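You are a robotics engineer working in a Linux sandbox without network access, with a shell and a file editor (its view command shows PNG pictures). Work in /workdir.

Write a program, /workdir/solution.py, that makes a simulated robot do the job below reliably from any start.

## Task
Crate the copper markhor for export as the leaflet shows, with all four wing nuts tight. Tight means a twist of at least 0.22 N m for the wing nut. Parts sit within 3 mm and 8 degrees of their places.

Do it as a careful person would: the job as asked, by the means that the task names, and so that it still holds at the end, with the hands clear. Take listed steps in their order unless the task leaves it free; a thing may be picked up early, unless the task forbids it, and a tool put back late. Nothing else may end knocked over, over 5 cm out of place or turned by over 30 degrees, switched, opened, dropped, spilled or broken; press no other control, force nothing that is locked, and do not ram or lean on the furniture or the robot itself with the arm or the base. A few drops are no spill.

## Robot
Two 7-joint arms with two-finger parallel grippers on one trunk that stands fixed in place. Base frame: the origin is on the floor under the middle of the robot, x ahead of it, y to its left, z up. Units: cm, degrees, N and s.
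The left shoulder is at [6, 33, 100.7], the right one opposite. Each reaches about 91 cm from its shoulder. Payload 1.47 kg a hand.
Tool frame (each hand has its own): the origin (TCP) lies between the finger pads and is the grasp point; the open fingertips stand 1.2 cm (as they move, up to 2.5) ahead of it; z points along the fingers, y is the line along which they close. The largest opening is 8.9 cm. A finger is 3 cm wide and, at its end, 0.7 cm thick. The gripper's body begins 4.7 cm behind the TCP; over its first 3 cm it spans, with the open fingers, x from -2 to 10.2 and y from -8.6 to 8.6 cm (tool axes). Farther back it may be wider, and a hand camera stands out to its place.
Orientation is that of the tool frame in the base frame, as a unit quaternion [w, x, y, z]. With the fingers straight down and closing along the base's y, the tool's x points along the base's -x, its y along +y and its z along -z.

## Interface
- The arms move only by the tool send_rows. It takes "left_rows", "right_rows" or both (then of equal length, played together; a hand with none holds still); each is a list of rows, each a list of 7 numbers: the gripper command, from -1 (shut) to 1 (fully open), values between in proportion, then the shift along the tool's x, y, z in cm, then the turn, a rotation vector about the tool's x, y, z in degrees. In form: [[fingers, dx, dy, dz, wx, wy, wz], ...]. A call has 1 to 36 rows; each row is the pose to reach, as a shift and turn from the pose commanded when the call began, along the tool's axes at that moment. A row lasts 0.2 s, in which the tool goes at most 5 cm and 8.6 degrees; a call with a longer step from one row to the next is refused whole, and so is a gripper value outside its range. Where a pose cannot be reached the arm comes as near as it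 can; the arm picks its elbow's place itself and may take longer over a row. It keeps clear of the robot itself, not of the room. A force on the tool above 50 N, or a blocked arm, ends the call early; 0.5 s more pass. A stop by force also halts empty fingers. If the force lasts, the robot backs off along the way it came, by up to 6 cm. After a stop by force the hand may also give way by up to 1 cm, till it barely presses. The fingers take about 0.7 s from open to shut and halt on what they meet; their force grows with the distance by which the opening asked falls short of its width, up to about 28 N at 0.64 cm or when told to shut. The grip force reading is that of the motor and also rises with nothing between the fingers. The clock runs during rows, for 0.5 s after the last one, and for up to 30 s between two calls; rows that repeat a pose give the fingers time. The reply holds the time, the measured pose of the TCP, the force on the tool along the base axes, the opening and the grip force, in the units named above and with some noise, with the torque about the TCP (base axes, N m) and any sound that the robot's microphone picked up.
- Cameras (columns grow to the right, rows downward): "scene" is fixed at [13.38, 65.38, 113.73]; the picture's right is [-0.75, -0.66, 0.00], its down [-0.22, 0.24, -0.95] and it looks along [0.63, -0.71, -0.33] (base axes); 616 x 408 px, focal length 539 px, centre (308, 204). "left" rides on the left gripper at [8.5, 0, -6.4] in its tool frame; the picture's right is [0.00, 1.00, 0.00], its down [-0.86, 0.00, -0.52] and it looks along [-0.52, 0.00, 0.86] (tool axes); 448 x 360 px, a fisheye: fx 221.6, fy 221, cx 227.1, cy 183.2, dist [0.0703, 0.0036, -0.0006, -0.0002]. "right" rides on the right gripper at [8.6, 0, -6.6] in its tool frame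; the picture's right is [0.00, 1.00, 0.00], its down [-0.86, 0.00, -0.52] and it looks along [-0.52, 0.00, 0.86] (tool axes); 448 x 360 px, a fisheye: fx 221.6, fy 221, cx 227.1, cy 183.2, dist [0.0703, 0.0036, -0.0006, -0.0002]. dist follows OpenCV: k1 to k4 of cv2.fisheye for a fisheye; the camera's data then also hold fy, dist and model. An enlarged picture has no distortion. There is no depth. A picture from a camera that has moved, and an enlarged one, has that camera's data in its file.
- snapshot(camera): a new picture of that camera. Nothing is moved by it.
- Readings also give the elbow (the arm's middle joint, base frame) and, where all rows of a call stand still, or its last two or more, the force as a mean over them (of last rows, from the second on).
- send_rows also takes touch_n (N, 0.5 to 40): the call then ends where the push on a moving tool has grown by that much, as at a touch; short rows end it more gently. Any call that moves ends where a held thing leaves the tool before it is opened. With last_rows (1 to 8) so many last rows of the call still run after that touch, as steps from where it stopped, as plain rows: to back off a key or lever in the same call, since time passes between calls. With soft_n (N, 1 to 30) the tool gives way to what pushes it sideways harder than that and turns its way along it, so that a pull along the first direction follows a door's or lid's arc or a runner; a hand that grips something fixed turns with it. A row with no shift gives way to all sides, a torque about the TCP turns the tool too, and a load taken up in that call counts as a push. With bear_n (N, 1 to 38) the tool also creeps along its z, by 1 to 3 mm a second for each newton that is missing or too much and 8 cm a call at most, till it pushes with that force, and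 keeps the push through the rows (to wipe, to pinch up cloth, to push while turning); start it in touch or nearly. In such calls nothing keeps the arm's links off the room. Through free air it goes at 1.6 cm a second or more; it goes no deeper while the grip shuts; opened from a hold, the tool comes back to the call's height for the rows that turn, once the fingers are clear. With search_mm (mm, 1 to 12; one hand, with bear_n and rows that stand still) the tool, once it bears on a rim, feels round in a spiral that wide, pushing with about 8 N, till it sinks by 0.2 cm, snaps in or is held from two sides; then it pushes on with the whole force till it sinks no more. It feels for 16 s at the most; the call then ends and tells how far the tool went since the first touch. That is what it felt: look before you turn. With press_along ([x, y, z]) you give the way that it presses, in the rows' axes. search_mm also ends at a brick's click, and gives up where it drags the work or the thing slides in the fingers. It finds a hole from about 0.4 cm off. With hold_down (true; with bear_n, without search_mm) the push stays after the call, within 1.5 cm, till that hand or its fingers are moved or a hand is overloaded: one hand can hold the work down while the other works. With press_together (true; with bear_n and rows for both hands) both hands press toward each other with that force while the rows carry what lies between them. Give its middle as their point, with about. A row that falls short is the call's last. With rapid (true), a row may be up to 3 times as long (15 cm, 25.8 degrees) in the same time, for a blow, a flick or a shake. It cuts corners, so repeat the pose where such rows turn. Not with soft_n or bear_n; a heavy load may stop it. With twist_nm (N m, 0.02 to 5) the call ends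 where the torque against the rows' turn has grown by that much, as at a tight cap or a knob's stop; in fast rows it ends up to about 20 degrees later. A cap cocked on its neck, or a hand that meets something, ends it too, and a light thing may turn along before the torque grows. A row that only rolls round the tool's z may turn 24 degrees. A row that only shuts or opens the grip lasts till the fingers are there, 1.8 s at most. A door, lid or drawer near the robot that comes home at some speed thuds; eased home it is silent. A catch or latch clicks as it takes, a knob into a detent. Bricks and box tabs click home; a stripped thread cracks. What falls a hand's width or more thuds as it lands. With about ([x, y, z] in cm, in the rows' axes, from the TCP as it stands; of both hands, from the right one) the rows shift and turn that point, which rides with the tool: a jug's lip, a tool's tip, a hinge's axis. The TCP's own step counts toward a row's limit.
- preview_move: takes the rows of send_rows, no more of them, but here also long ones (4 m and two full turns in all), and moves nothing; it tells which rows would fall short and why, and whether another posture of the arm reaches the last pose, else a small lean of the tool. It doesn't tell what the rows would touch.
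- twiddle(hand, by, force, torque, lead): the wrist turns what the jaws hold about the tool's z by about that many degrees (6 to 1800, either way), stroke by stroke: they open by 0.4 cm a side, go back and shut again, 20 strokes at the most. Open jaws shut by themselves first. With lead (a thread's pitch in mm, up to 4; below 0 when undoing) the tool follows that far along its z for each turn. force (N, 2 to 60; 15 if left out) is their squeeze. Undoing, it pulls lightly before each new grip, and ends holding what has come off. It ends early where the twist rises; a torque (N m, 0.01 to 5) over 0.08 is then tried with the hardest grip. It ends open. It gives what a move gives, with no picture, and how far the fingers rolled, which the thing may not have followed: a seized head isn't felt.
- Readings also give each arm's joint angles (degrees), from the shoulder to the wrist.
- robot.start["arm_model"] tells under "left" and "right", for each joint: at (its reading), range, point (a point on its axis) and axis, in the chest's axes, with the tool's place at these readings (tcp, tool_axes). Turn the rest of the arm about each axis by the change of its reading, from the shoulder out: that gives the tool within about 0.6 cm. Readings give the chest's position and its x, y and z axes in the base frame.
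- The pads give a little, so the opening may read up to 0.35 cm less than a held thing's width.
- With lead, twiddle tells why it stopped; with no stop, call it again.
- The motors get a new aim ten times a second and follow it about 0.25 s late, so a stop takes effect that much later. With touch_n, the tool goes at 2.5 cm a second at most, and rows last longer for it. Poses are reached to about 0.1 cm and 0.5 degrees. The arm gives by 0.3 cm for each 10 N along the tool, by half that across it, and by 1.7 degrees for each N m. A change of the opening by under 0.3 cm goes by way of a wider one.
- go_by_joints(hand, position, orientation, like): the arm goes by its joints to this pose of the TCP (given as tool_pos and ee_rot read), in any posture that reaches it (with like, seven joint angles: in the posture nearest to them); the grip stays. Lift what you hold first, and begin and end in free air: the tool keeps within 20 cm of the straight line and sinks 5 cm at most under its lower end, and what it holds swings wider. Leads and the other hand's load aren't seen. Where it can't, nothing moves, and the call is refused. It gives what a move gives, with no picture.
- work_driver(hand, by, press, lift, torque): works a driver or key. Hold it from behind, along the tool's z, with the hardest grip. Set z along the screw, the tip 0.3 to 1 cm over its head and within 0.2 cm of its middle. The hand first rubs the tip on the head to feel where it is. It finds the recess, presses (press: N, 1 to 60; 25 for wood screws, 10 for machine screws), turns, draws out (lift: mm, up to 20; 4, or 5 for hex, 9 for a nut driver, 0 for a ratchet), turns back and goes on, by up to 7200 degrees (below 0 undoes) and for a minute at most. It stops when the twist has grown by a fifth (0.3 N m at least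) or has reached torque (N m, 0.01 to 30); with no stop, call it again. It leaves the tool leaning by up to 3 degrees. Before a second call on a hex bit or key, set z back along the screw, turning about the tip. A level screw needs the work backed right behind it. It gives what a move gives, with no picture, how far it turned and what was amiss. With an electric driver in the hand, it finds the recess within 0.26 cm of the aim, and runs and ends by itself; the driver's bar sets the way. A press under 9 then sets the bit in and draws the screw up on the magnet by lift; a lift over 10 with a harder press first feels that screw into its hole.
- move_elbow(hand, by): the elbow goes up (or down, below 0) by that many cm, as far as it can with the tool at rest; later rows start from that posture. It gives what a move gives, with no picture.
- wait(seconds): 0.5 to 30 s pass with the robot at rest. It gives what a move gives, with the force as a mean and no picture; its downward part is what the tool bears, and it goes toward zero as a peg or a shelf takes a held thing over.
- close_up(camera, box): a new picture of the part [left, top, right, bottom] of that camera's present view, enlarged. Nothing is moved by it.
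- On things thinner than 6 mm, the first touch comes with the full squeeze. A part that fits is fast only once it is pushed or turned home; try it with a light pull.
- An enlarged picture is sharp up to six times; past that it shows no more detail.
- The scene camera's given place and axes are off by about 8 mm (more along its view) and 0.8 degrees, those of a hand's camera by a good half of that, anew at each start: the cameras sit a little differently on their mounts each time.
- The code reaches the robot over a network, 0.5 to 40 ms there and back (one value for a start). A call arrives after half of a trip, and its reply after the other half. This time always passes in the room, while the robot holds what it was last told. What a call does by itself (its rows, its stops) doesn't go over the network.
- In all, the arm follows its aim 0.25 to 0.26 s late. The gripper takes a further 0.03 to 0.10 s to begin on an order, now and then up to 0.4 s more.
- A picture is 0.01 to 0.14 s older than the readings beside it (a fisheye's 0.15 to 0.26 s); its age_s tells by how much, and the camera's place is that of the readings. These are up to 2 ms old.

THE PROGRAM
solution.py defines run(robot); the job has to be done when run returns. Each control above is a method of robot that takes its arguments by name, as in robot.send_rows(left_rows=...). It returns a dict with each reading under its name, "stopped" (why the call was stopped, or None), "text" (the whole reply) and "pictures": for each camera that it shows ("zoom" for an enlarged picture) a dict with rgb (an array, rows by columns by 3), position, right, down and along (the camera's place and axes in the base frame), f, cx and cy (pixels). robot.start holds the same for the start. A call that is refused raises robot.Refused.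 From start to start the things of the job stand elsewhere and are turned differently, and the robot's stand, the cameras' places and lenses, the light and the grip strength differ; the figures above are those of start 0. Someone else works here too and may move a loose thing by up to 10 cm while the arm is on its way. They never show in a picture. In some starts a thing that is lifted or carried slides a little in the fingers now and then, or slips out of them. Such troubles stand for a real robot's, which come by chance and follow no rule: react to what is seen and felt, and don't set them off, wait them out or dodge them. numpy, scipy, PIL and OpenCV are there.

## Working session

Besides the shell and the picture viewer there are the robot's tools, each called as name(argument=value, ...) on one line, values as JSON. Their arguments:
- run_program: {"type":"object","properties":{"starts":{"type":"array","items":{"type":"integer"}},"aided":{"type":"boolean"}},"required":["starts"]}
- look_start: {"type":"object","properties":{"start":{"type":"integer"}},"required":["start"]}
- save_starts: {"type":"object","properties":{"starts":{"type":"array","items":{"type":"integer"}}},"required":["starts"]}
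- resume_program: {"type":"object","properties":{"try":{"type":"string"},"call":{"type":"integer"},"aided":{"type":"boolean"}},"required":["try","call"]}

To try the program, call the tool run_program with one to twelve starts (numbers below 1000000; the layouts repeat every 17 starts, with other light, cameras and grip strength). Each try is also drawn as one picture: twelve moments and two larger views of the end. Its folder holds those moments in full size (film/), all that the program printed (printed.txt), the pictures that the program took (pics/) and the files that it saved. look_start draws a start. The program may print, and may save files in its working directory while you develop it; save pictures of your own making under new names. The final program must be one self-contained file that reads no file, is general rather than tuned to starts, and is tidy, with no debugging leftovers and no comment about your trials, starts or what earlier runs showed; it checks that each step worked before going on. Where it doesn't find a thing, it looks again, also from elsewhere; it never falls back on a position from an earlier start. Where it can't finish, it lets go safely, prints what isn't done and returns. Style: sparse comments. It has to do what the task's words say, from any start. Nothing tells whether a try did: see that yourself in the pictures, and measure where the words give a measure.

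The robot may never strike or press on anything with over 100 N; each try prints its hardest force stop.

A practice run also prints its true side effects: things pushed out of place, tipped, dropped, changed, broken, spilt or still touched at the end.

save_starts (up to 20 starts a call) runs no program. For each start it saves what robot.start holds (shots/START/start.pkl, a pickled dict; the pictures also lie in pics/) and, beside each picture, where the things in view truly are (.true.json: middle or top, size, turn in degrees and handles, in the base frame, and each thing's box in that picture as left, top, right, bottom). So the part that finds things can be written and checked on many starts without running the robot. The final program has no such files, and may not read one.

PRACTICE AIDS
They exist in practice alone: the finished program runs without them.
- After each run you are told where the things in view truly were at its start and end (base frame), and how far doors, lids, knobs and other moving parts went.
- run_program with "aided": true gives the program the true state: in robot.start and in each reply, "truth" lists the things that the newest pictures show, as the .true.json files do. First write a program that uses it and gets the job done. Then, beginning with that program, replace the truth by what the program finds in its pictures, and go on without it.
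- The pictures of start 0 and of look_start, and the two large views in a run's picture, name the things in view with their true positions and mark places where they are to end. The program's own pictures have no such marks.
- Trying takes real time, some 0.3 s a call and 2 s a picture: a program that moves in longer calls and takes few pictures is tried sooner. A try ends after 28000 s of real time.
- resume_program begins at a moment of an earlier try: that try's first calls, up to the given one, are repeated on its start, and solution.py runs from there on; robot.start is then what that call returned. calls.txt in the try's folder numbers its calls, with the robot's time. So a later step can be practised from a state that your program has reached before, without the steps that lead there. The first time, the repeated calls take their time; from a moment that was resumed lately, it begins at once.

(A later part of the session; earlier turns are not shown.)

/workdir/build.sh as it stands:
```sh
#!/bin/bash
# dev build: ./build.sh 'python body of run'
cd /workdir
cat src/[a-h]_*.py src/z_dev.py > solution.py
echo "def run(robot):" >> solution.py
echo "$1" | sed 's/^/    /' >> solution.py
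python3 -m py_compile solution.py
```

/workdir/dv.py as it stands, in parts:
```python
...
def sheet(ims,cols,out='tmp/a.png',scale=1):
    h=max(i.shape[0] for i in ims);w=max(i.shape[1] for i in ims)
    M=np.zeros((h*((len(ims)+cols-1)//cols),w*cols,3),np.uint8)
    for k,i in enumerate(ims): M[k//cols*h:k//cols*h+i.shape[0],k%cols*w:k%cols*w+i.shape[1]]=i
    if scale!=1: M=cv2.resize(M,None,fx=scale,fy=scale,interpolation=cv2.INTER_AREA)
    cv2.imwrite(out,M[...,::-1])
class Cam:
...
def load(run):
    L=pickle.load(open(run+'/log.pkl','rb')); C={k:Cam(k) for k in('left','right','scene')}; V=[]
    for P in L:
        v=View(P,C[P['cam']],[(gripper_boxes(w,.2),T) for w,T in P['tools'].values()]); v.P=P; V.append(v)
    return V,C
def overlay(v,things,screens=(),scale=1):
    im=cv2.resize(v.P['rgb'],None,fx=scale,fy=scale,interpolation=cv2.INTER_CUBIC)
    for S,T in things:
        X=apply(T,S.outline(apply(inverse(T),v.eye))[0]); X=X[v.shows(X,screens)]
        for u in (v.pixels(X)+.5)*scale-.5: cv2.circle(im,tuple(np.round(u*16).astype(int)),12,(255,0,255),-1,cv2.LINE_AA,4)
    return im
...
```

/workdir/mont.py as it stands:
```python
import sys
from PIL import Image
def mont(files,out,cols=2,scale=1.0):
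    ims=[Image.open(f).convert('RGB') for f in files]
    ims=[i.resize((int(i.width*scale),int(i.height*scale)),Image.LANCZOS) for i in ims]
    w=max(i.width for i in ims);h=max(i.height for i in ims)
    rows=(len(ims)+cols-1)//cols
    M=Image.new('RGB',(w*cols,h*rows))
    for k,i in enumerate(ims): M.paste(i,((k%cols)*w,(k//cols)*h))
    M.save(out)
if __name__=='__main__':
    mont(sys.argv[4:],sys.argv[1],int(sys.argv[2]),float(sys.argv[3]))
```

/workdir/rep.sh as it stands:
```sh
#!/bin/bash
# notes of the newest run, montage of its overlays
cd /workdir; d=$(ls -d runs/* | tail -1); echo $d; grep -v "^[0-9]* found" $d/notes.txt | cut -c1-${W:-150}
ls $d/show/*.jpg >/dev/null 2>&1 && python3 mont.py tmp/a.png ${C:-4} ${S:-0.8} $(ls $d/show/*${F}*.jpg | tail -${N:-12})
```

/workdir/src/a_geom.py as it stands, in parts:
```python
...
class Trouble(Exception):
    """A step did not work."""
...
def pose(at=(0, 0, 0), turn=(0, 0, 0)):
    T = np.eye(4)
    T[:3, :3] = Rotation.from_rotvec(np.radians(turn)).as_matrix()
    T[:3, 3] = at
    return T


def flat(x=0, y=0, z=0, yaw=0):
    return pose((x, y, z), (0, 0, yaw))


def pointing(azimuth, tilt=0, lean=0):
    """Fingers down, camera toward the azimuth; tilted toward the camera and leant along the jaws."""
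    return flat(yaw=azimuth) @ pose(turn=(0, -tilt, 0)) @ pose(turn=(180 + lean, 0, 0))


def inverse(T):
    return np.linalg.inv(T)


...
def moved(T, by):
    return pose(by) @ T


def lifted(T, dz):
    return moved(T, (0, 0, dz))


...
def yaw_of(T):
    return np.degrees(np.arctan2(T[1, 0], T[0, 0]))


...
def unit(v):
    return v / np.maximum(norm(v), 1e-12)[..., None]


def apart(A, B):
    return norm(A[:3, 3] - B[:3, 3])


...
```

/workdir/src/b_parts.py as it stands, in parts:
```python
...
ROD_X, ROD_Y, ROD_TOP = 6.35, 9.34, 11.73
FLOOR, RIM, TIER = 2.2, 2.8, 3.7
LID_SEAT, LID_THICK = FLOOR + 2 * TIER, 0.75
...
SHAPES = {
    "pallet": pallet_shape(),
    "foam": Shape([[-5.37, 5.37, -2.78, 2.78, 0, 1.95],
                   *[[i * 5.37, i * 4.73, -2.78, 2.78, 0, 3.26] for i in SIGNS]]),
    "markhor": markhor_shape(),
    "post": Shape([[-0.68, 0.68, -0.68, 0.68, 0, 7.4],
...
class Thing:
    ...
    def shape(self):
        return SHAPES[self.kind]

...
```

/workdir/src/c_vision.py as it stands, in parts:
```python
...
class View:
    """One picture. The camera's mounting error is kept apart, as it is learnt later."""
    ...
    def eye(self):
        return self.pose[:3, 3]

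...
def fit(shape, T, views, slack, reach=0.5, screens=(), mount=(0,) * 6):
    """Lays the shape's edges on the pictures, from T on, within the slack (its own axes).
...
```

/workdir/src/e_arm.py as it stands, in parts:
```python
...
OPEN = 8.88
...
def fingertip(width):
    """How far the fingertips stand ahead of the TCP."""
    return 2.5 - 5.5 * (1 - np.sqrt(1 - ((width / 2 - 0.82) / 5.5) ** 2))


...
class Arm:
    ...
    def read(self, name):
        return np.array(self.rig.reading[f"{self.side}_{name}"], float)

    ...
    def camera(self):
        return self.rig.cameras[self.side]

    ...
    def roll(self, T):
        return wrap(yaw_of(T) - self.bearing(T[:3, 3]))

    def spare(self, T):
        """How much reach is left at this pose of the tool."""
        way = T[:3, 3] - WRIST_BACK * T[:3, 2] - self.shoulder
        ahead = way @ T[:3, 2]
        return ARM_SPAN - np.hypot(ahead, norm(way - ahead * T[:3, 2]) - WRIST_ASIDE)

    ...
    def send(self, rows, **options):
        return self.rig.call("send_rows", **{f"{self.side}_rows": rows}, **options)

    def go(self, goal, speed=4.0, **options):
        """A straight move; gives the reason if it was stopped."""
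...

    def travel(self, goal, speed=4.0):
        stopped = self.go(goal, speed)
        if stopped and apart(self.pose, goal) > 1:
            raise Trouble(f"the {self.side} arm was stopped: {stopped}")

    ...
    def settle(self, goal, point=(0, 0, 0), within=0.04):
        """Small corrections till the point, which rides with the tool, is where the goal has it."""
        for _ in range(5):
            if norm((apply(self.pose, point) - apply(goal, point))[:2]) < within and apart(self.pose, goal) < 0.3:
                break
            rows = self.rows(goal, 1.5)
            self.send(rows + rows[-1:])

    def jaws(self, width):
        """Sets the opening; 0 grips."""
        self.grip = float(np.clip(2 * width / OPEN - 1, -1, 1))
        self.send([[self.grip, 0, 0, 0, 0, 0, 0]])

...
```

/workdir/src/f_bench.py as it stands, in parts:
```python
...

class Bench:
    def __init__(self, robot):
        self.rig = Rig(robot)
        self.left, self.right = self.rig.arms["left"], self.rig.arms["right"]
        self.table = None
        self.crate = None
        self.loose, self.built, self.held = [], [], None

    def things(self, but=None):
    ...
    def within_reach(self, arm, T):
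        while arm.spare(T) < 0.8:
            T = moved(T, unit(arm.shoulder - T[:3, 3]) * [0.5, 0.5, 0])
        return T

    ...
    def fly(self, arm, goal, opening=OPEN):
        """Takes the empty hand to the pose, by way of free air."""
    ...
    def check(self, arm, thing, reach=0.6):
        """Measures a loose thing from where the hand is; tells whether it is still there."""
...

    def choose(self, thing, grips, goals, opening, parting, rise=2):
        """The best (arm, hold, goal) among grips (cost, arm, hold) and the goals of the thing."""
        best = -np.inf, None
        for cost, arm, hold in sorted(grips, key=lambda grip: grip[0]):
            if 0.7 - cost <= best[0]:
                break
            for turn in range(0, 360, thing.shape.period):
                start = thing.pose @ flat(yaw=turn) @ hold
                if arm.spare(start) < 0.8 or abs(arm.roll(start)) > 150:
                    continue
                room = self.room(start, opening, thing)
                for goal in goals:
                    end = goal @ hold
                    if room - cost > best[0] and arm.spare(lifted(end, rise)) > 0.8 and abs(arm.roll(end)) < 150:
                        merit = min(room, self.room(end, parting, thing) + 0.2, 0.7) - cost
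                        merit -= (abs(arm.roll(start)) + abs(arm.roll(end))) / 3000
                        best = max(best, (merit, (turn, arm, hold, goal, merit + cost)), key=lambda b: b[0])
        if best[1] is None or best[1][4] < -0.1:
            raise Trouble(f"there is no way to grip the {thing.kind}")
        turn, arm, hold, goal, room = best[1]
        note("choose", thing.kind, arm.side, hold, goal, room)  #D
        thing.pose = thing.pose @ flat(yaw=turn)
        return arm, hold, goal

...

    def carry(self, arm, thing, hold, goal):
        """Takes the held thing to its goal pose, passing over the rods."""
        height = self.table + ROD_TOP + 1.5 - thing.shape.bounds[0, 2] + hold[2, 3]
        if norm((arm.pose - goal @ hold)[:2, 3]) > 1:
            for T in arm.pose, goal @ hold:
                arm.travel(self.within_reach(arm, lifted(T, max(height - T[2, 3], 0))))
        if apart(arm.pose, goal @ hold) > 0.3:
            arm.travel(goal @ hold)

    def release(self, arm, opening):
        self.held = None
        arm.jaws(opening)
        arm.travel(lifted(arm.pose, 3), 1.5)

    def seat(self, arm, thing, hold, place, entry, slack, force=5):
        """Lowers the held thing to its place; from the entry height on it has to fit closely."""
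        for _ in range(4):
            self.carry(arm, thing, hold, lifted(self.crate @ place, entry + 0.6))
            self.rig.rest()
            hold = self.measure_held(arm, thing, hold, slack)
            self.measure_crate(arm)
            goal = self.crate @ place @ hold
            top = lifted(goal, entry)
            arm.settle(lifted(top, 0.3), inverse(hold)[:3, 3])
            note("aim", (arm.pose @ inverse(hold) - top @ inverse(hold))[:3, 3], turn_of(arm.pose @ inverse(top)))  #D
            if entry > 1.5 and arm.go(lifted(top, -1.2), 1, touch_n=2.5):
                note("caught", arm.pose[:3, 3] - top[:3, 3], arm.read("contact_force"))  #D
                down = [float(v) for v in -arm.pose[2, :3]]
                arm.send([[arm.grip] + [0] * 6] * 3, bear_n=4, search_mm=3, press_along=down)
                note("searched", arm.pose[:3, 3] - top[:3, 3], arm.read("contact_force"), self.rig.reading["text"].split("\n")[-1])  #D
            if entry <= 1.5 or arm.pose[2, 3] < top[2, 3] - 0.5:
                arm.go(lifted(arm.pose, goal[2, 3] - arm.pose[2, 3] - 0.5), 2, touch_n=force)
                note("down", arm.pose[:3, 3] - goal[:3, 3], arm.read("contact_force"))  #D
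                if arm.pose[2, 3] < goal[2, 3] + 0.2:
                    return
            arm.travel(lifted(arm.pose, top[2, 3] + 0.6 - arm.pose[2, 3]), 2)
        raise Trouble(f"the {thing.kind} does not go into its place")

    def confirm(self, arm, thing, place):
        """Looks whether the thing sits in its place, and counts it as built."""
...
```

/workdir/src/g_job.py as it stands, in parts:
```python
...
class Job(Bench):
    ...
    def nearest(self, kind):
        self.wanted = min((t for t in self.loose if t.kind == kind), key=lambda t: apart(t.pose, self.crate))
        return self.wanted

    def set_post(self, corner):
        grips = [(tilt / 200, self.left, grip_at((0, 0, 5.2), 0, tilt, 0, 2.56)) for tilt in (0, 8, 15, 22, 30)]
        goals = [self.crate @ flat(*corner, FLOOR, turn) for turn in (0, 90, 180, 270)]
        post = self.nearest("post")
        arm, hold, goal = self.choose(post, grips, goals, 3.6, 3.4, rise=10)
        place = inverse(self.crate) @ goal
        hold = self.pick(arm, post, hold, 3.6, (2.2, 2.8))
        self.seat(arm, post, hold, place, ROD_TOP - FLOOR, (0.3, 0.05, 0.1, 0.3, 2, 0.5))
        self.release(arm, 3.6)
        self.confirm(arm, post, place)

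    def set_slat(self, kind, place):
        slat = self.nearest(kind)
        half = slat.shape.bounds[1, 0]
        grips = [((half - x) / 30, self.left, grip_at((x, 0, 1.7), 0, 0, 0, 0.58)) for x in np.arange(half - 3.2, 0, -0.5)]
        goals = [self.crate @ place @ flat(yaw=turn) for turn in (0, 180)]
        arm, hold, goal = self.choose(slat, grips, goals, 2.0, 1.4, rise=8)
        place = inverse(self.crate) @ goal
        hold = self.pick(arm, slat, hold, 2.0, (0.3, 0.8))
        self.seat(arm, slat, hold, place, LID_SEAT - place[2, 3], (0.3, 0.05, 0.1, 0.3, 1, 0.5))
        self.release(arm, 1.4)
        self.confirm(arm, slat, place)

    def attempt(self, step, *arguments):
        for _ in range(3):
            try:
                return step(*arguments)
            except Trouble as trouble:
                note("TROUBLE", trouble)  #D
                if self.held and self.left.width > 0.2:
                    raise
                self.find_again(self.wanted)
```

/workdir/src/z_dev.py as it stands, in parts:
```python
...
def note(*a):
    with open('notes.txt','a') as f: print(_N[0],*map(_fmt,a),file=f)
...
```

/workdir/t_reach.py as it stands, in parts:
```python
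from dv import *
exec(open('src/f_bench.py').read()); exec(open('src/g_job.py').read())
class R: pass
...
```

```bash
cd /workdir; N=12 ./rep.sh
```

```text
runs/017_start0
160 choose post left <0.00 0.00 7.68|180.0 0.0 0.0> <63.54 4.54 76.14|0.0 0.0 0.6> 0.68
165 check post 1.00 <-0.09 -0.04 0.01|0.0 0.0 0.7>
169 gripped post 2.57 <-0.02 0.09 0.14|-0.5 -0.4 0.1> [-1.10 -0.40 0.30]
175 held post 1.00 <0.11 -0.03 -0.09|-0.1 1.2 -0.1> 2.57
176 crate left 0.91 <57.28 -4.83 73.95|0.0 0.0 0.7>
180 aim [0.00 0.01 0.26] [-0.05 0.08 0.22]
182 down [-0.14 0.01 0.49] [0.40 0.80 0.40]
185 held post 0.97 <0.00 0.00 -0.18|-0.1 1.2 -0.1> 2.57
186 crate left 0.95 <57.16 -4.87 73.94|0.0 0.0 1.0>
189 aim [0.01 -0.00 0.33] [0.06 0.51 0.10]
191 down [0.06 -0.06 8.35] [0.10 0.20 0.20]
194 held post 1.00 <-0.04 -0.03 -0.08|0.0 -0.5 -0.1> 2.57
195 crate left 0.93 <57.17 -4.94 73.94|0.0 0.0 0.9>
200 aim [0.09 0.09 0.30] [0.12 -0.17 -0.48]
201 caught [-0.05 -0.04 -1.03] [0.90 0.00 -0.60]
202 searched [0.05 0.15 -8.81] [-0.50 -1.10 0.40] chest axes: [[1.0, 0.0, 0.0], [0.0, 1.0, 0.0], [0.0, 0.0, 1.0]]
203 down [0.07 0.15 0.26] [-0.80 0.50 0.40]
206 held post 1.00 <-0.01 0.01 -0.06|-0.1 -0.3 -0.0> 2.57
207 crate left 0.93 <57.02 -4.84 73.96|0.0 0.0 1.7>
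209 aim [0.01 -0.01 0.33] [0.04 0.12 0.05]
211 down [0.04 -0.15 0.17] [0.20 0.40 1.40]
215 confirm post 1.00 <-0.03 -0.14 0.00|0.3 -0.1 -0.2>
215 == state saved; real 116 s, clock 291
215 choose post left <-0.64 0.00 7.60|178.5 -0.0 23.5> <63.66 -13.98 76.16|0.0 0.0 1.7> 0.68
220 check post 1.00 <-0.13 0.00 0.00|0.0 0.0 -0.4>
223 gripped post 2.58 <0.00 -0.01 -0.05|-0.1 -0.1 0.0> [-0.10 0.30 0.60]
229 held post 0.99 <-0.05 0.03 -0.02|-0.2 0.1 -0.1> 2.58
230 crate left 0.87 <56.92 -5.10 73.98|0.0 0.0 1.6>
232 aim [0.01 0.03 0.35] [0.03 0.32 -0.04]
234 down [-0.05 0.07 -0.11] [0.10 0.40 -0.20]
238 confirm post 1.00 <0.01 0.06 -0.12|-0.4 0.1 0.3>
238 == state saved; real 146 s, clock 319
238 choose post left <0.00 0.00 7.68|180.0 0.0 0.0> <50.31 4.06 76.18|0.0 0.0 1.6> 0.68
243 check post 1.00 <-0.12 0.01 0.00|0.0 0.0 -0.4>
246 gripped post 2.59 <0.07 0.01 0.09|-0.2 0.3 -0.0> [0.20 -0.30 0.20]
252 held post 1.00 <-0.06 0.02 0.02|-0.2 0.1 -0.1> 2.59
253 crate left 0.79 <56.90 -4.91 73.96|0.0 0.0 1.7>
257 aim [-0.03 0.02 0.24] [0.19 -0.17 -0.10]
258 caught [0.04 -0.11 -0.18] [0.10 0.50 0.20]
259 searched [-0.07 -0.00 -8.19] [-0.30 0.50 -0.10] chest axes: [[1.0, 0.0, 0.0], [0.0, 1.0, 0.0], [0.0, 0.0, 1.0]]
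260 down [-0.08 -0.01 -0.04] [0.40 -1.20 -0.30]
264 confirm post 0.98 <-0.00 -0.00 0.00|0.0 -0.0 0.5>
264 == state saved; real 186 s, clock 358
264 choose post left <0.00 0.00 7.68|180.0 0.0 0.0> <50.84 -14.44 76.16|0.0 0.0 -88.3> 0.68
269 check post 1.00 <-0.11 0.02 0.00|0.0 0.0 2.7>
272 gripped post 2.61 <0.10 -0.00 -0.00|0.1 -0.3 -0.1> [-0.50 0.30 0.90]
278 held post 1.00 <-0.16 0.07 0.02|-0.2 -0.1 0.1> 2.61
279 crate left 0.80 <56.93 -4.91 73.95|0.0 0.0 1.7>
283 aim [0.01 0.03 0.26] [-0.07 0.00 -0.25]
285 down [-0.00 -0.03 -0.05] [-0.30 0.20 -0.70]
289 confirm post 0.99 <0.02 0.01 -0.03|-0.0 0.2 0.6>
289 == state saved; real 217 s, clock 390
289 choose short slat left <2.40 0.00 4.17|180.0 0.0 0.0> <56.66 4.43 76.15|0.0 0.0 1.7> 0.60
295 check short slat 1.00 <-0.26 0.02 0.00|0.0 0.0 0.2>
299 gripped short slat 0.61 <-0.06 0.07 -0.01|0.2 0.0 0.2> [-1.30 -1.10 -0.20]
305 held short slat 1.00 <0.09 0.04 -0.01|-0.1 0.1 -0.0> 0.61
306 crate left 0.75 <56.96 -4.89 73.95|0.0 0.0 1.7>
308 aim [-0.02 -0.02 0.31] [-0.22 0.32 0.10]
309 caught [0.01 0.08 -0.91] [0.10 -0.30 -0.70]
310 searched [-0.26 0.01 -7.47] [3.10 -0.40 2.40] chest axes: [[1.0, 0.0, 0.0], [0.0, 1.0, 0.0], [0.0, 0.0, 1.0]]
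311 down [-0.31 0.02 -0.07] [0.80 0.00 0.70]
315 confirm short slat 0.89 <-0.00 0.06 0.09|0.3 0.0 -0.2>
315 == state saved; real 288 s, clock 443
315 choose short slat left <2.40 0.00 4.17|180.0 0.0 0.0> <57.23 -14.22 76.15|-0.0 -0.0 -178.3> 0.63
321 check short slat 1.00 <-0.12 0.06 0.00|0.0 0.0 0.2>
324 gripped short slat 0.59 <0.03 0.01 0.10|-0.2 -0.1 0.1> [-1.80 -0.60 0.10]
326   ~ send_rows stopped in row 4 (left hand): the held thing left the tool; the commanded pose is now the measured one []
326 TROUBLE the left arm was stopped: stopped in row 4 (left hand): the held thing left the tool; the commanded pose is now the measured one
337 choose short slat left <2.40 0.00 4.17|180.0 0.0 0.0> <57.23 -14.22 76.15|-0.0 -0.0 -178.3> 0.63
342 check short slat 0.99 <-0.18 0.03 0.00|0.0 0.0 0.1>
345 gripped short slat 0.58 <-0.01 0.05 0.12|-0.2 -0.2 0.1> [-2.00 0.20 -1.00]
348   ~ send_rows stopped in row 8 (left hand): the held thing left the tool; the commanded pose is now the measured one ['heard: thud']
348 TROUBLE the left arm was stopped: stopped in row 8 (left hand): the held thing left the tool; the commanded pose is now the measured one
368 choose short slat left <2.40 0.00 4.17|180.0 0.0 0.0> <57.23 -14.22 76.15|-0.0 -0.0 -178.3> 0.63
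373 check short slat 1.00 <-0.12 0.02 -0.00|0.0 0.0 0.0>
377 gripped short slat 0.60 <0.11 0.00 0.03|-0.2 -0.2 -0.2> [-2.10 0.40 0.00]
383 held short slat 0.97 <-0.01 0.00 0.00|0.0 -0.0 0.0> 0.60
384 crate left 0.83 <56.86 -5.04 74.00|0.0 0.0 1.9>
388 aim [-0.01 -0.01 0.23] [-0.40 0.16 -0.35]
390 down [-0.11 -0.12 -0.07] [-0.90 1.20 0.90]
394 confirm short slat 0.89 <0.01 0.03 -0.14|0.2 -0.0 0.3>
394 == state saved; real 384 s, clock 544
394 choose long slat left <5.40 0.00 4.17|180.0 0.0 0.0> <63.21 -4.83 76.20|0.0 0.0 91.9> 0.63
400 check long slat 1.00 <-0.00 0.01 -0.00|0.0 0.0 -0.0>
405 gripped long slat 0.59 <0.12 0.01 -0.02|-0.1 -0.2 0.1> [-1.10 -0.10 0.80]
412 held long slat 0.92 <0.03 -0.01 0.00|0.0 -0.0 -0.2> 0.59
413 crate left 0.81 <56.80 -5.02 73.94|0.0 0.0 1.6>
416 aim [-0.02 0.03 0.33] [-0.13 -0.13 -0.05]
418 down [-0.02 0.04 -0.00] [-0.10 0.30 -0.10]
422 confirm long slat 0.97 <0.00 -0.06 -0.11|0.0 -0.1 0.3>
422 == state saved; real 420 s, clock 582
422 choose long slat left <5.40 0.00 4.17|180.0 0.0 0.0> <50.45 -5.20 76.14|0.0 0.0 -88.4> 0.65
428 check long slat 1.00 <-0.13 0.02 -0.00|0.0 0.0 0.1>
432 gripped long slat 0.61 <-0.17 -0.04 0.01|0.2 -0.4 0.1> [0.20 0.50 0.10]
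438 held long slat 0.98 <-0.12 0.05 0.00|-0.1 -0.1 0.6> 0.61
439 crate left 0.77 <56.76 -4.91 73.96|0.0 0.0 1.9>
441 aim [0.03 -0.01 0.16] [-0.15 -0.18 -0.34]
442 caught [0.06 0.01 -0.43] [0.50 0.20 -0.10]
443 searched [-0.11 -0.23 -7.45] [2.80 1.70 2.70] chest axes: [[1.0, 0.0, 0.0], [0.0, 1.0, 0.0], [0.0, 0.0, 1.0]]
444 down [-0.11 -0.24 -0.08] [2.40 1.40 -0.30]
448 confirm long slat 0.92 <0.00 0.02 -0.17|-0.1 -0.0 -1.0>
448 == state saved; real 499 s, clock 637
```

View /workdir/tmp/a.png

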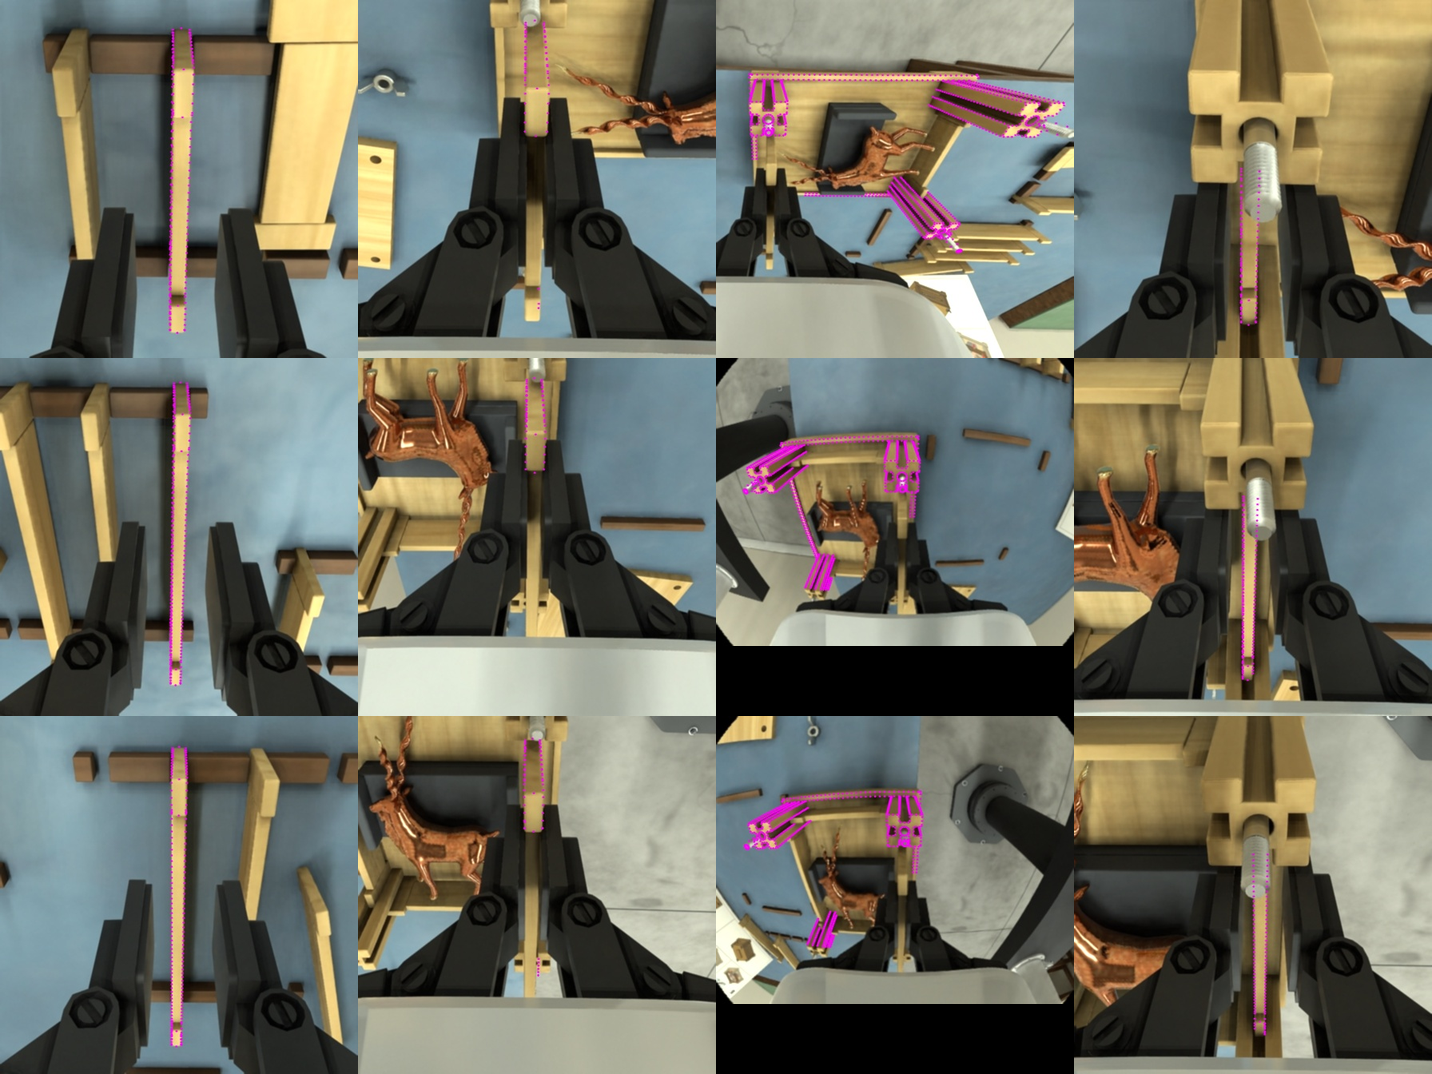

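```bash
cd /workdir; cat > t_lid.py <<'E'
from dv import *
ims=[]
r='runs/011_start17'; V,C=load(r)
for v in V:
    if v.P['tag']=='topzoom' and v.camera.name=='right': ims.append(v.P['rgb'])
sheet(ims[1:3],2,scale=1)
E
python3 t_lid.py; grep -n "nut" m_parts.py | head -20; ls runs/009_start0/pics | head -50 | tr '\n' ' '; python3 -c "
import pickle
L=pickle.load(open('/workdir/runs/009_start0/log.pkl','rb')); print([P['tag'] for P in L])"
```

```text
53:def nutb(x): return np.array([[-.01,.01,-.01,.01,0,.01]]).reshape(-1,3,2)
54:def nut(x,e):
60:go('nut',nutb,[61.1,-23.6,-92,.8,.68,.38,1.8,.13,1.7,1.45],[1,1,5,.3,.1,.1,.2,.1,.1,.3],views('nut'),1,nut,reach=[.2,.15,.1,.1],show=(1,3))
000_left.json 000_left.png 000_right.json 000_right.png 000_scene.json 000_scene.png 006_zoom.json 006_zoom.png 007_zoom.json 007_zoom.png 011_zoom.json 011_zoom.png 012_zoom.json 012_zoom.png 016_zoom.json 016_zoom.png 017_zoom.json 017_zoom.png 020_zoom.json 020_zoom.png 021_zoom.json 021_zoom.png 025_zoom.json 025_zoom.png 026_zoom.json 026_zoom.png 030_zoom.json 030_zoom.png 031_zoom.json 031_zoom.png 035_zoom.json 035_zoom.png 036_zoom.json 036_zoom.png 040_zoom.json 040_zoom.png 041_zoom.json 041_zoom.png 044_zoom.json 044_zoom.png 045_zoom.json 045_zoom.png 049_zoom.json 049_zoom.png 050_zoom.json 050_zoom.png 053_zoom.json 053_zoom.png 054_zoom.json 054_zoom.png ['markhor', 'nut', 'markhor', 'nut', 'markhor', 'nut', 'markhor', 'nut', 'markhor', 'nut', 'markhor', 'nut', 'markhor', 'nut', 'lid', 'lid', 'lid', 'lid', 'lid', 'lid', 'lid', 'lid', 'foam', 'post', 'foam', 'post', 'foam', 'post', 'foam', 'post', 'short', 'long', 'short', 'long', 'short', 'long', 'leaf', 'leaf', 'leaf', 'leaf']
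```

```bash
cd /workdir; cat > t_nut.py <<'E'
from dv import *
L=pickle.load(open('runs/009_start0/log.pkl','rb')); c=Cam('right'); c.error=pose([-0.12,0.48,0.05],[0.1,-0.1,-0.1])
def views(tag):
    out=[]
    for P in L:
        if P['tag']==tag: v=View(P,c,[]); v.P=P; out.append(v)
    return out
V=views('nut'); S=SHAPES['wing nut']
T,q=fit(S,flat(61.1,-23.6,73.8,-92),V,[.3,.3,.2,0,0,5],.3); print(T[:3,3],yaw_of(T),q)
ims=[overlay(v,[(S,T)]) for v in V]
W=views('lid'); S=SHAPES['lid']; T,q=fit(S,flat(72.8,-35.5,73.8,-99),W,[.3,.3,.2,0,0,5],.3); print(T[:3,3],yaw_of(T),q)
sheet(ims+[overlay(W[2],[(S,T)])],4,scale=.85)
E
python3 t_nut.py
```

```text
[ 61.13 -23.43  73.99] -92.20994254513161 0.8992248062015504
[ 72.77 -35.49  73.96] -98.8666856484901 0.893223819301848
```

View /workdir/tmp/a.png

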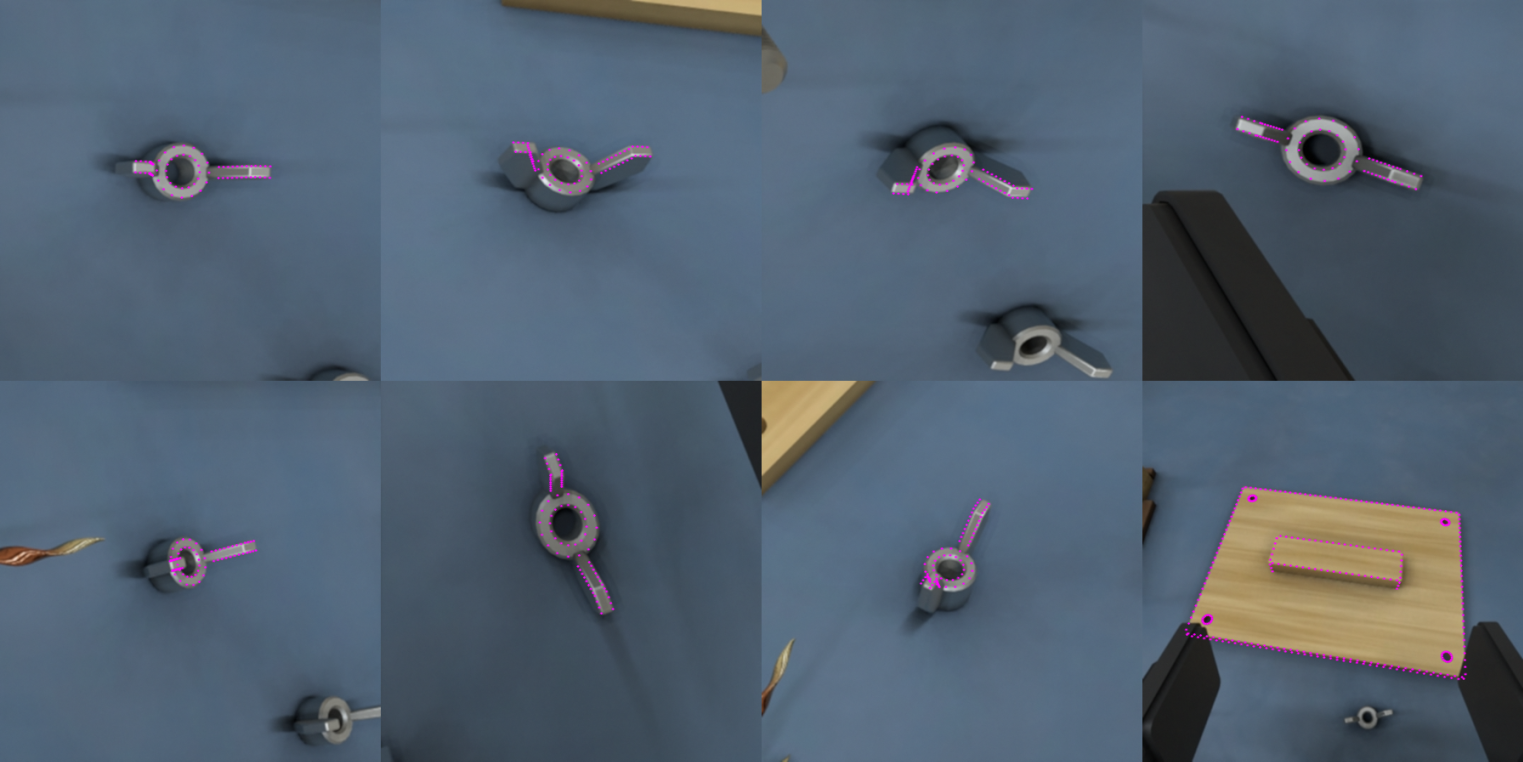

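```bash
cd /workdir; python3 - <<'E'
p='src/f_bench.py'; s=open(p).read()
a=s.index("    def choose"); b=s.index("    def carry")
s=s[:a]+'''    def choose(self, thing, grips, goals, rise=2):
        """The best of the grips, and of the goals for the thing; turns its axes to suit the grip."""
        best = -np.inf, None
        for grip in sorted(grips, key=lambda grip: grip.cost):
            if 0.7 - grip.cost <= best[0]:
                break
            arm = grip.arm
            for turn in range(0, 360, thing.shape.period):
                start = thing.pose @ flat(yaw=turn) @ grip.skew @ grip.hold
                if arm.spare(start) < 0.8 or abs(arm.roll(start)) > 150:
                    continue
                room = self.room(start, grip.opening, thing)
                for goal in goals:
                    end = goal @ grip.hold
                    if room - grip.cost > best[0] and arm.spare(lifted(end, rise)) > 0.8 and abs(arm.roll(end)) < 150:
                        least = min(room, self.room(end, grip.width + 0.8, thing) + 0.2, 0.7)
                        merit = least - grip.cost - (abs(arm.roll(start)) + abs(arm.roll(end))) / 3000
                        if least > -0.1 and merit > best[0]:
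                            best = merit, (turn, grip, goal)
        if best[1] is None:
            raise Trouble(f"there is no way to grip the {thing.kind}")
        turn, grip, goal = best[1]
        note("choose", thing.kind, grip.arm.side, grip.skew @ grip.hold, goal, best[0] + grip.cost)  #D
        thing.pose = thing.pose @ flat(yaw=turn)
        return grip, goal

    def pick(self, thing, grip):
        """Grips the thing and lifts it; gives the tool's pose in the thing's axes."""
        arm, hold = grip.arm, grip.skew @ grip.hold
        self.fly(arm, self.within_reach(arm, thing.pose @ hold @ pose((0, 0, -6))), grip.opening)
        if not self.check(arm, thing):
            raise Trouble(f"the {thing.kind} is not where it was")
        goal = thing.pose @ hold
        before = goal @ pose((0, 0, -3))
        arm.travel(before)
        arm.settle(before, within=0.1)
        if arm.push(goal, 5) > 0.3:
            raise Trouble(f"the fingers met something at the {thing.kind}")
        arm.jaws(0)
        note("gripped", thing.kind, arm.width, inverse(goal) @ arm.pose, arm.read("contact_force"))  #D
        if not abs(arm.width - grip.width) < 0.15 + 0.1 * grip.width:
            raise Trouble(f"the {thing.kind} was not gripped")
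        hold, self.held = inverse(thing.pose @ grip.skew) @ arm.pose, thing
        arm.travel(lifted(arm.pose, 2), 1.5)
        return hold

'''+s[b:]
a=s.index("            if entry > 1.5 and arm.go"); b=s.index("            arm.travel(lifted(arm.pose, top[2, 3] + 0.6")
s=s[:a]+'''            if entry > 1.5 and arm.push(lifted(top, -1.2), 3) > 0.8:
                note("caught", arm.pose[:3, 3] - top[:3, 3], arm.read("contact_force"))  #D
                down = [float(v) for v in -arm.pose[2, :3]]
                arm.send([[arm.grip] + [0] * 6] * 3, bear_n=3, search_mm=3, press_along=down)
                note("searched", arm.pose[:3, 3] - top[:3, 3], arm.read("contact_force"))  #D
            if entry <= 1.5 or arm.pose[2, 3] < top[2, 3] - 0.4:
                inward = -0.12 * np.sign(place[:3, 3]) * [1, 1, 0] * (thing.kind == "post")
                arm.push(moved(goal, self.crate[:3, :3] @ inward + [0, 0, -0.5]), force)
                note("down", arm.pose[:3, 3] - goal[:3, 3], arm.read("contact_force"))  #D
                if arm.pose[2, 3] < goal[2, 3] + 0.25:
                    return
'''+s[b:]
s=s.replace('''class Bench:''','''class Grip:
    """The tool's pose in a thing's axes. With a skew, the thing tips into the jaws as they shut."""

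    def __init__(self, arm, point, width, tilt=0, cost=0, spread=1.2, azimuth=0, lean=0, skew=None):
        self.arm, self.width, self.opening, self.cost = arm, width, min(width + spread, OPEN), cost
        self.hold = moved(pointing(azimuth, tilt, lean), point) @ pose((0, 0, -fingertip(width)))
        self.skew = np.eye(4) if skew is None else skew


class Bench:''')
open(p,'w').write(s)

p='src/e_arm.py'; s=open(p).read()
s=s.replace('''    def travel(self''','''    def push(self, goal, force):
        """Moves gently till something resists twice in a row; gives the distance that is left."""
        for _ in range(6):
            before = self.pose
            stopped = self.go(goal, 2, touch_n=force)
            self.mind(stopped)
            if not stopped or apart(self.pose, before) < 0.6 or apart(self.pose, goal) < 0.6:
                break
        return (self.pose - goal)[:3, 3] @ unit((before - goal)[:3, 3])

    def mind(self, stopped):
        if stopped and "left the tool" in stopped:
            raise Trouble(f"something slipped out of the {self.side} hand")

    def travel(self''')
s=s.replace('''        stopped = self.go(goal, speed)
        if stopped and''','''        stopped = self.go(goal, speed)
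        self.mind(stopped)
        if stopped and''')
open(p,'w').write(s)

p='src/g_job.py'; s=open(p).read()
a=s.index("    def set_post"); b=s.index("    def attempt")
s=s[:a]+'''    def set_post(self, corner):
        grips = [Grip(self.left, (0, 0, 5.2), 2.58, tilt, tilt / 200) for tilt in (0, 8, 15, 22, 30)]
        goals = [self.crate @ flat(*corner, FLOOR, turn) for turn in (0, 90, 180, 270)]
        post = self.nearest("post")
        grip, goal = self.choose(post, grips, goals, rise=10)
        arm, place = grip.arm, inverse(self.crate) @ goal
        hold = self.pick(post, grip)
        self.seat(arm, post, hold, place, ROD_TOP - FLOOR, (0.3, 0.05, 0.1, 0.3, 2, 0.5))
        self.release(arm, 3.6)
        self.confirm(arm, post, place)

    def set_slat(self, kind, place):
        slat = self.nearest(kind)
        half = slat.shape.bounds[1, 0]
        grips = [Grip(self.left, (x, 0, 1.7), 0.59, 0, (half - x) / 30 + abs(lean) / 50, 1.4 + abs(lean) / 40,
                      skew=pose((0, 0, 2.4), (lean, 0, 0)) @ pose((0, 0, -2.4)))
                 for x in np.arange(half - 3.2, 0, -0.5) for lean in range(-48, 49, 4)]
        goals = [self.crate @ place @ flat(yaw=turn) for turn in (0, 180)]
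        grip, goal = self.choose(slat, grips, goals, rise=8)
        arm, place = grip.arm, inverse(self.crate) @ goal
        hold = self.pick(slat, grip)
        self.seat(arm, slat, hold, place, LID_SEAT - place[2, 3], (0.3, 0.05, 0.3, 0.3, 2, 0.5))
        self.release(arm, 1.4)
        self.confirm(arm, slat, place)

'''+s[b:]
open(p,'w').write(s)
E
./build.sh 'job=make_job(robot,("017_start0",448))
for j in (1,-1): job.attempt(job.set_slat,"long slat",flat(j*ROD_X,0,FLOOR+TIER,90)); save_state(job)
job.attempt(job.set_slat,"short slat",flat(0,-ROD_Y,FLOOR+TIER)); save_state(job)
for x,y in ((52,32),(64,32),(58,22),(58,38)): job.top_view(job.left,x,y,28)
save_state(job)'
```

```text
(no output)
```

resume_program(try="017_start0", call=448)

```text
start 0: the program crashed; ended at 682 s after 56 calls; force stops 0; side effects: cr short1 on the floor; cr long3 is still touched; picture: runs/018_start0/film.png
truly, at the start (base frame, cm): foam bed middle [59.7, 5.6, 75.6], turned -99.0 degrees; copper markhor miniature middle [60.2, -9.6, 76.0], turned 9.0 degrees; grooved post middle [55.4, 22.3, 77.7], turned -68.0 degrees; grooved post middle [67.2, 19.1, 77.7], turned -64.0 degrees; grooved post middle [69.4, 13.8, 77.7], turned -74.0 degrees; grooved post middle [57.6, 12.8, 77.7], turned -64.0 degrees; long slat middle [73.5, 25.0, 75.8], turned -90.0 degrees; long slat middle [77.0, 25.0, 75.8], turned -90.0 degrees; long slat middle [80.5, 25.0, 75.8], turned -90.0 degrees; long slat middle [86.1, 18.8, 75.8], turned -73.0 degrees; short slat middle [56.0, 31.5, 75.8], turned -90.0 degrees; short slat middle [59.5, 31.5, 75.8], turned -90.0 degrees; short slat middle [63.0, 31.5, 75.8], turned -90.0 degrees; short slat middle [66.5, 31.5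, 75.8], turned -90.0 degrees; crate lid middle [72.8, -35.5, 75.2], turned -99.0 degrees; wing nut middle [61.1, -23.6, 74.9], turned -92.0 degrees
truly, at the end (base frame, cm): foam bed middle [57.0, -4.0, 77.8], turned 93.0 degrees; copper markhor miniature middle [57.0, -4.6, 79.6], turned 3.0 degrees; grooved post middle [55.8, -9.9, 78.5], turned -87.0 degrees; grooved post middle [50.0, 5.0, 79.9], turned -86.0 degrees; grooved post middle [63.9, -13.1, 79.9], turned -87.0 degrees; grooved post middle [62.9, 5.7, 79.9], turned 4.0 degrees; long slat middle [63.3, -3.7, 78.0], turned 93.0 degrees; long slat middle [50.7, -4.1, 81.7], turned 92.0 degrees; long slat middle [80.5, 25.0, 75.8], turned -90.0 degrees; long slat middle [63.4, -3.7, 87.1], turned -86.0 degrees; short slat middle [56.4, 5.4, 78.0], turned 3.0 degrees; short slat middle [-31.9, 31.6, 0.3], turned -178.0 degrees; short slat middle [57.4, -14.0, 78.0], turned -172.0 degrees; short slat middle [66.5, 31.5, 75.8], turned -90.0 degrees; crate lid middle [72.8, -35.5, 75.2], turned -99.0 degrees; wing nut middle [61.1, -23.6, 74.9], turned -92.0 degrees
Traceback (most recent call last):
  File "solution.py", line 1191, in run
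    for j in (1,-1): job.attempt(job.set_slat,"long slat",flat(j*ROD_X,0,FLOOR+TIER,90)); save_state(job)
                     ~~~~~~~~~~~^^^^^^^^^^^^^^^^^^^^^^^^^^^^^^^^^^^^^^^^^^^^^^^^^^^^^^^^
  File "solution.py", line 1135, in attempt
    return step(*arguments)
  File "solution.py", line 1128, in set_slat
    self.seat(arm, slat, hold, place, LID_SEAT - place[2, 3], (0.3, 0.05, 0.3, 0.3, 2, 0.5))
    ~~~~~~~~~^^^^^^^^^^^^^^^^^^^^^^^^^^^^^^^^^^^^^^^^^^^^^^^^^^^^^^^^^^^^^^^^^^^^^^^^^^^^^^^
  File "solution.py", line 974, in seat
    raise Trouble(f"the {thing.kind} does not go into its place")
<run_path>.Trouble: the long slat does not go into its place
```

```bash
cd /workdir; N=12 ./rep.sh
```

```text
runs/018_start0
448 choose long slat left <4.90 0.61 4.07|160.0 0.0 0.0> <63.10 -4.70 79.86|0.0 0.0 91.9> 0.54
454 check long slat 1.00 <-0.24 -0.02 -0.01|0.0 0.0 -0.0>
457 gripped long slat 0.60 <-0.02 0.11 0.10|0.0 -0.1 -0.5> [0.00 0.20 0.50]
463 held long slat 0.84 <0.01 -0.04 0.01|0.0 0.0 -0.5> 0.60
464 crate left 0.66 <56.74 -5.01 73.97|0.0 0.0 1.9>
466 aim [-0.01 -0.00 0.28] [0.10 0.02 0.11]
467 caught [0.01 -0.00 0.02] [-0.30 0.00 -0.50]
468   ~ send_rows stopped in row 3 (left hand): it sank and bears again, or is held from two sides; the commanded pose is now the measured one []
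468 searched [0.20 0.54 -0.75] [0.30 0.10 1.10]
469 down [0.20 0.54 2.82] [0.00 -1.40 -0.60]
473 held long slat 0.92 <-0.01 0.00 -0.01|0.0 0.1 0.1> 0.60
474 crate left 0.61 <56.89 -4.41 73.95|0.0 0.0 2.1>
479 aim [0.03 -0.03 0.40] [-0.00 -0.13 0.02]
480 caught [0.07 0.06 -0.07] [-0.50 0.40 -0.70]
481   ~ send_rows stopped in row 3 (left hand): it sank and bears again, or is held from two sides; the commanded pose is now the measured one []
481 searched [0.18 -0.19 -3.06] [-0.40 0.40 0.10]
482 down [0.33 -0.14 0.60] [0.80 1.10 1.40]
486 held long slat 0.87 <-0.02 -0.00 0.01|0.0 -0.1 0.0> 0.60
487 crate left 0.63 <56.97 -4.30 73.94|0.0 0.0 2.3>
492 aim [0.03 0.06 0.26] [0.06 0.05 0.21]
495 down [-0.02 -0.16 0.66] [0.90 -0.90 0.50]
498 held long slat 0.87 <0.01 -0.01 -0.01|0.0 0.1 -0.0> 0.60
499 crate left 0.67 <57.00 -4.20 73.93|0.0 0.0 2.7>
500 aim [0.00 -0.01 0.33] [-0.10 -0.03 -0.08]
503 down [-0.06 -0.05 0.44] [0.20 -1.40 0.40]
504 TROUBLE the long slat does not go into its place
```

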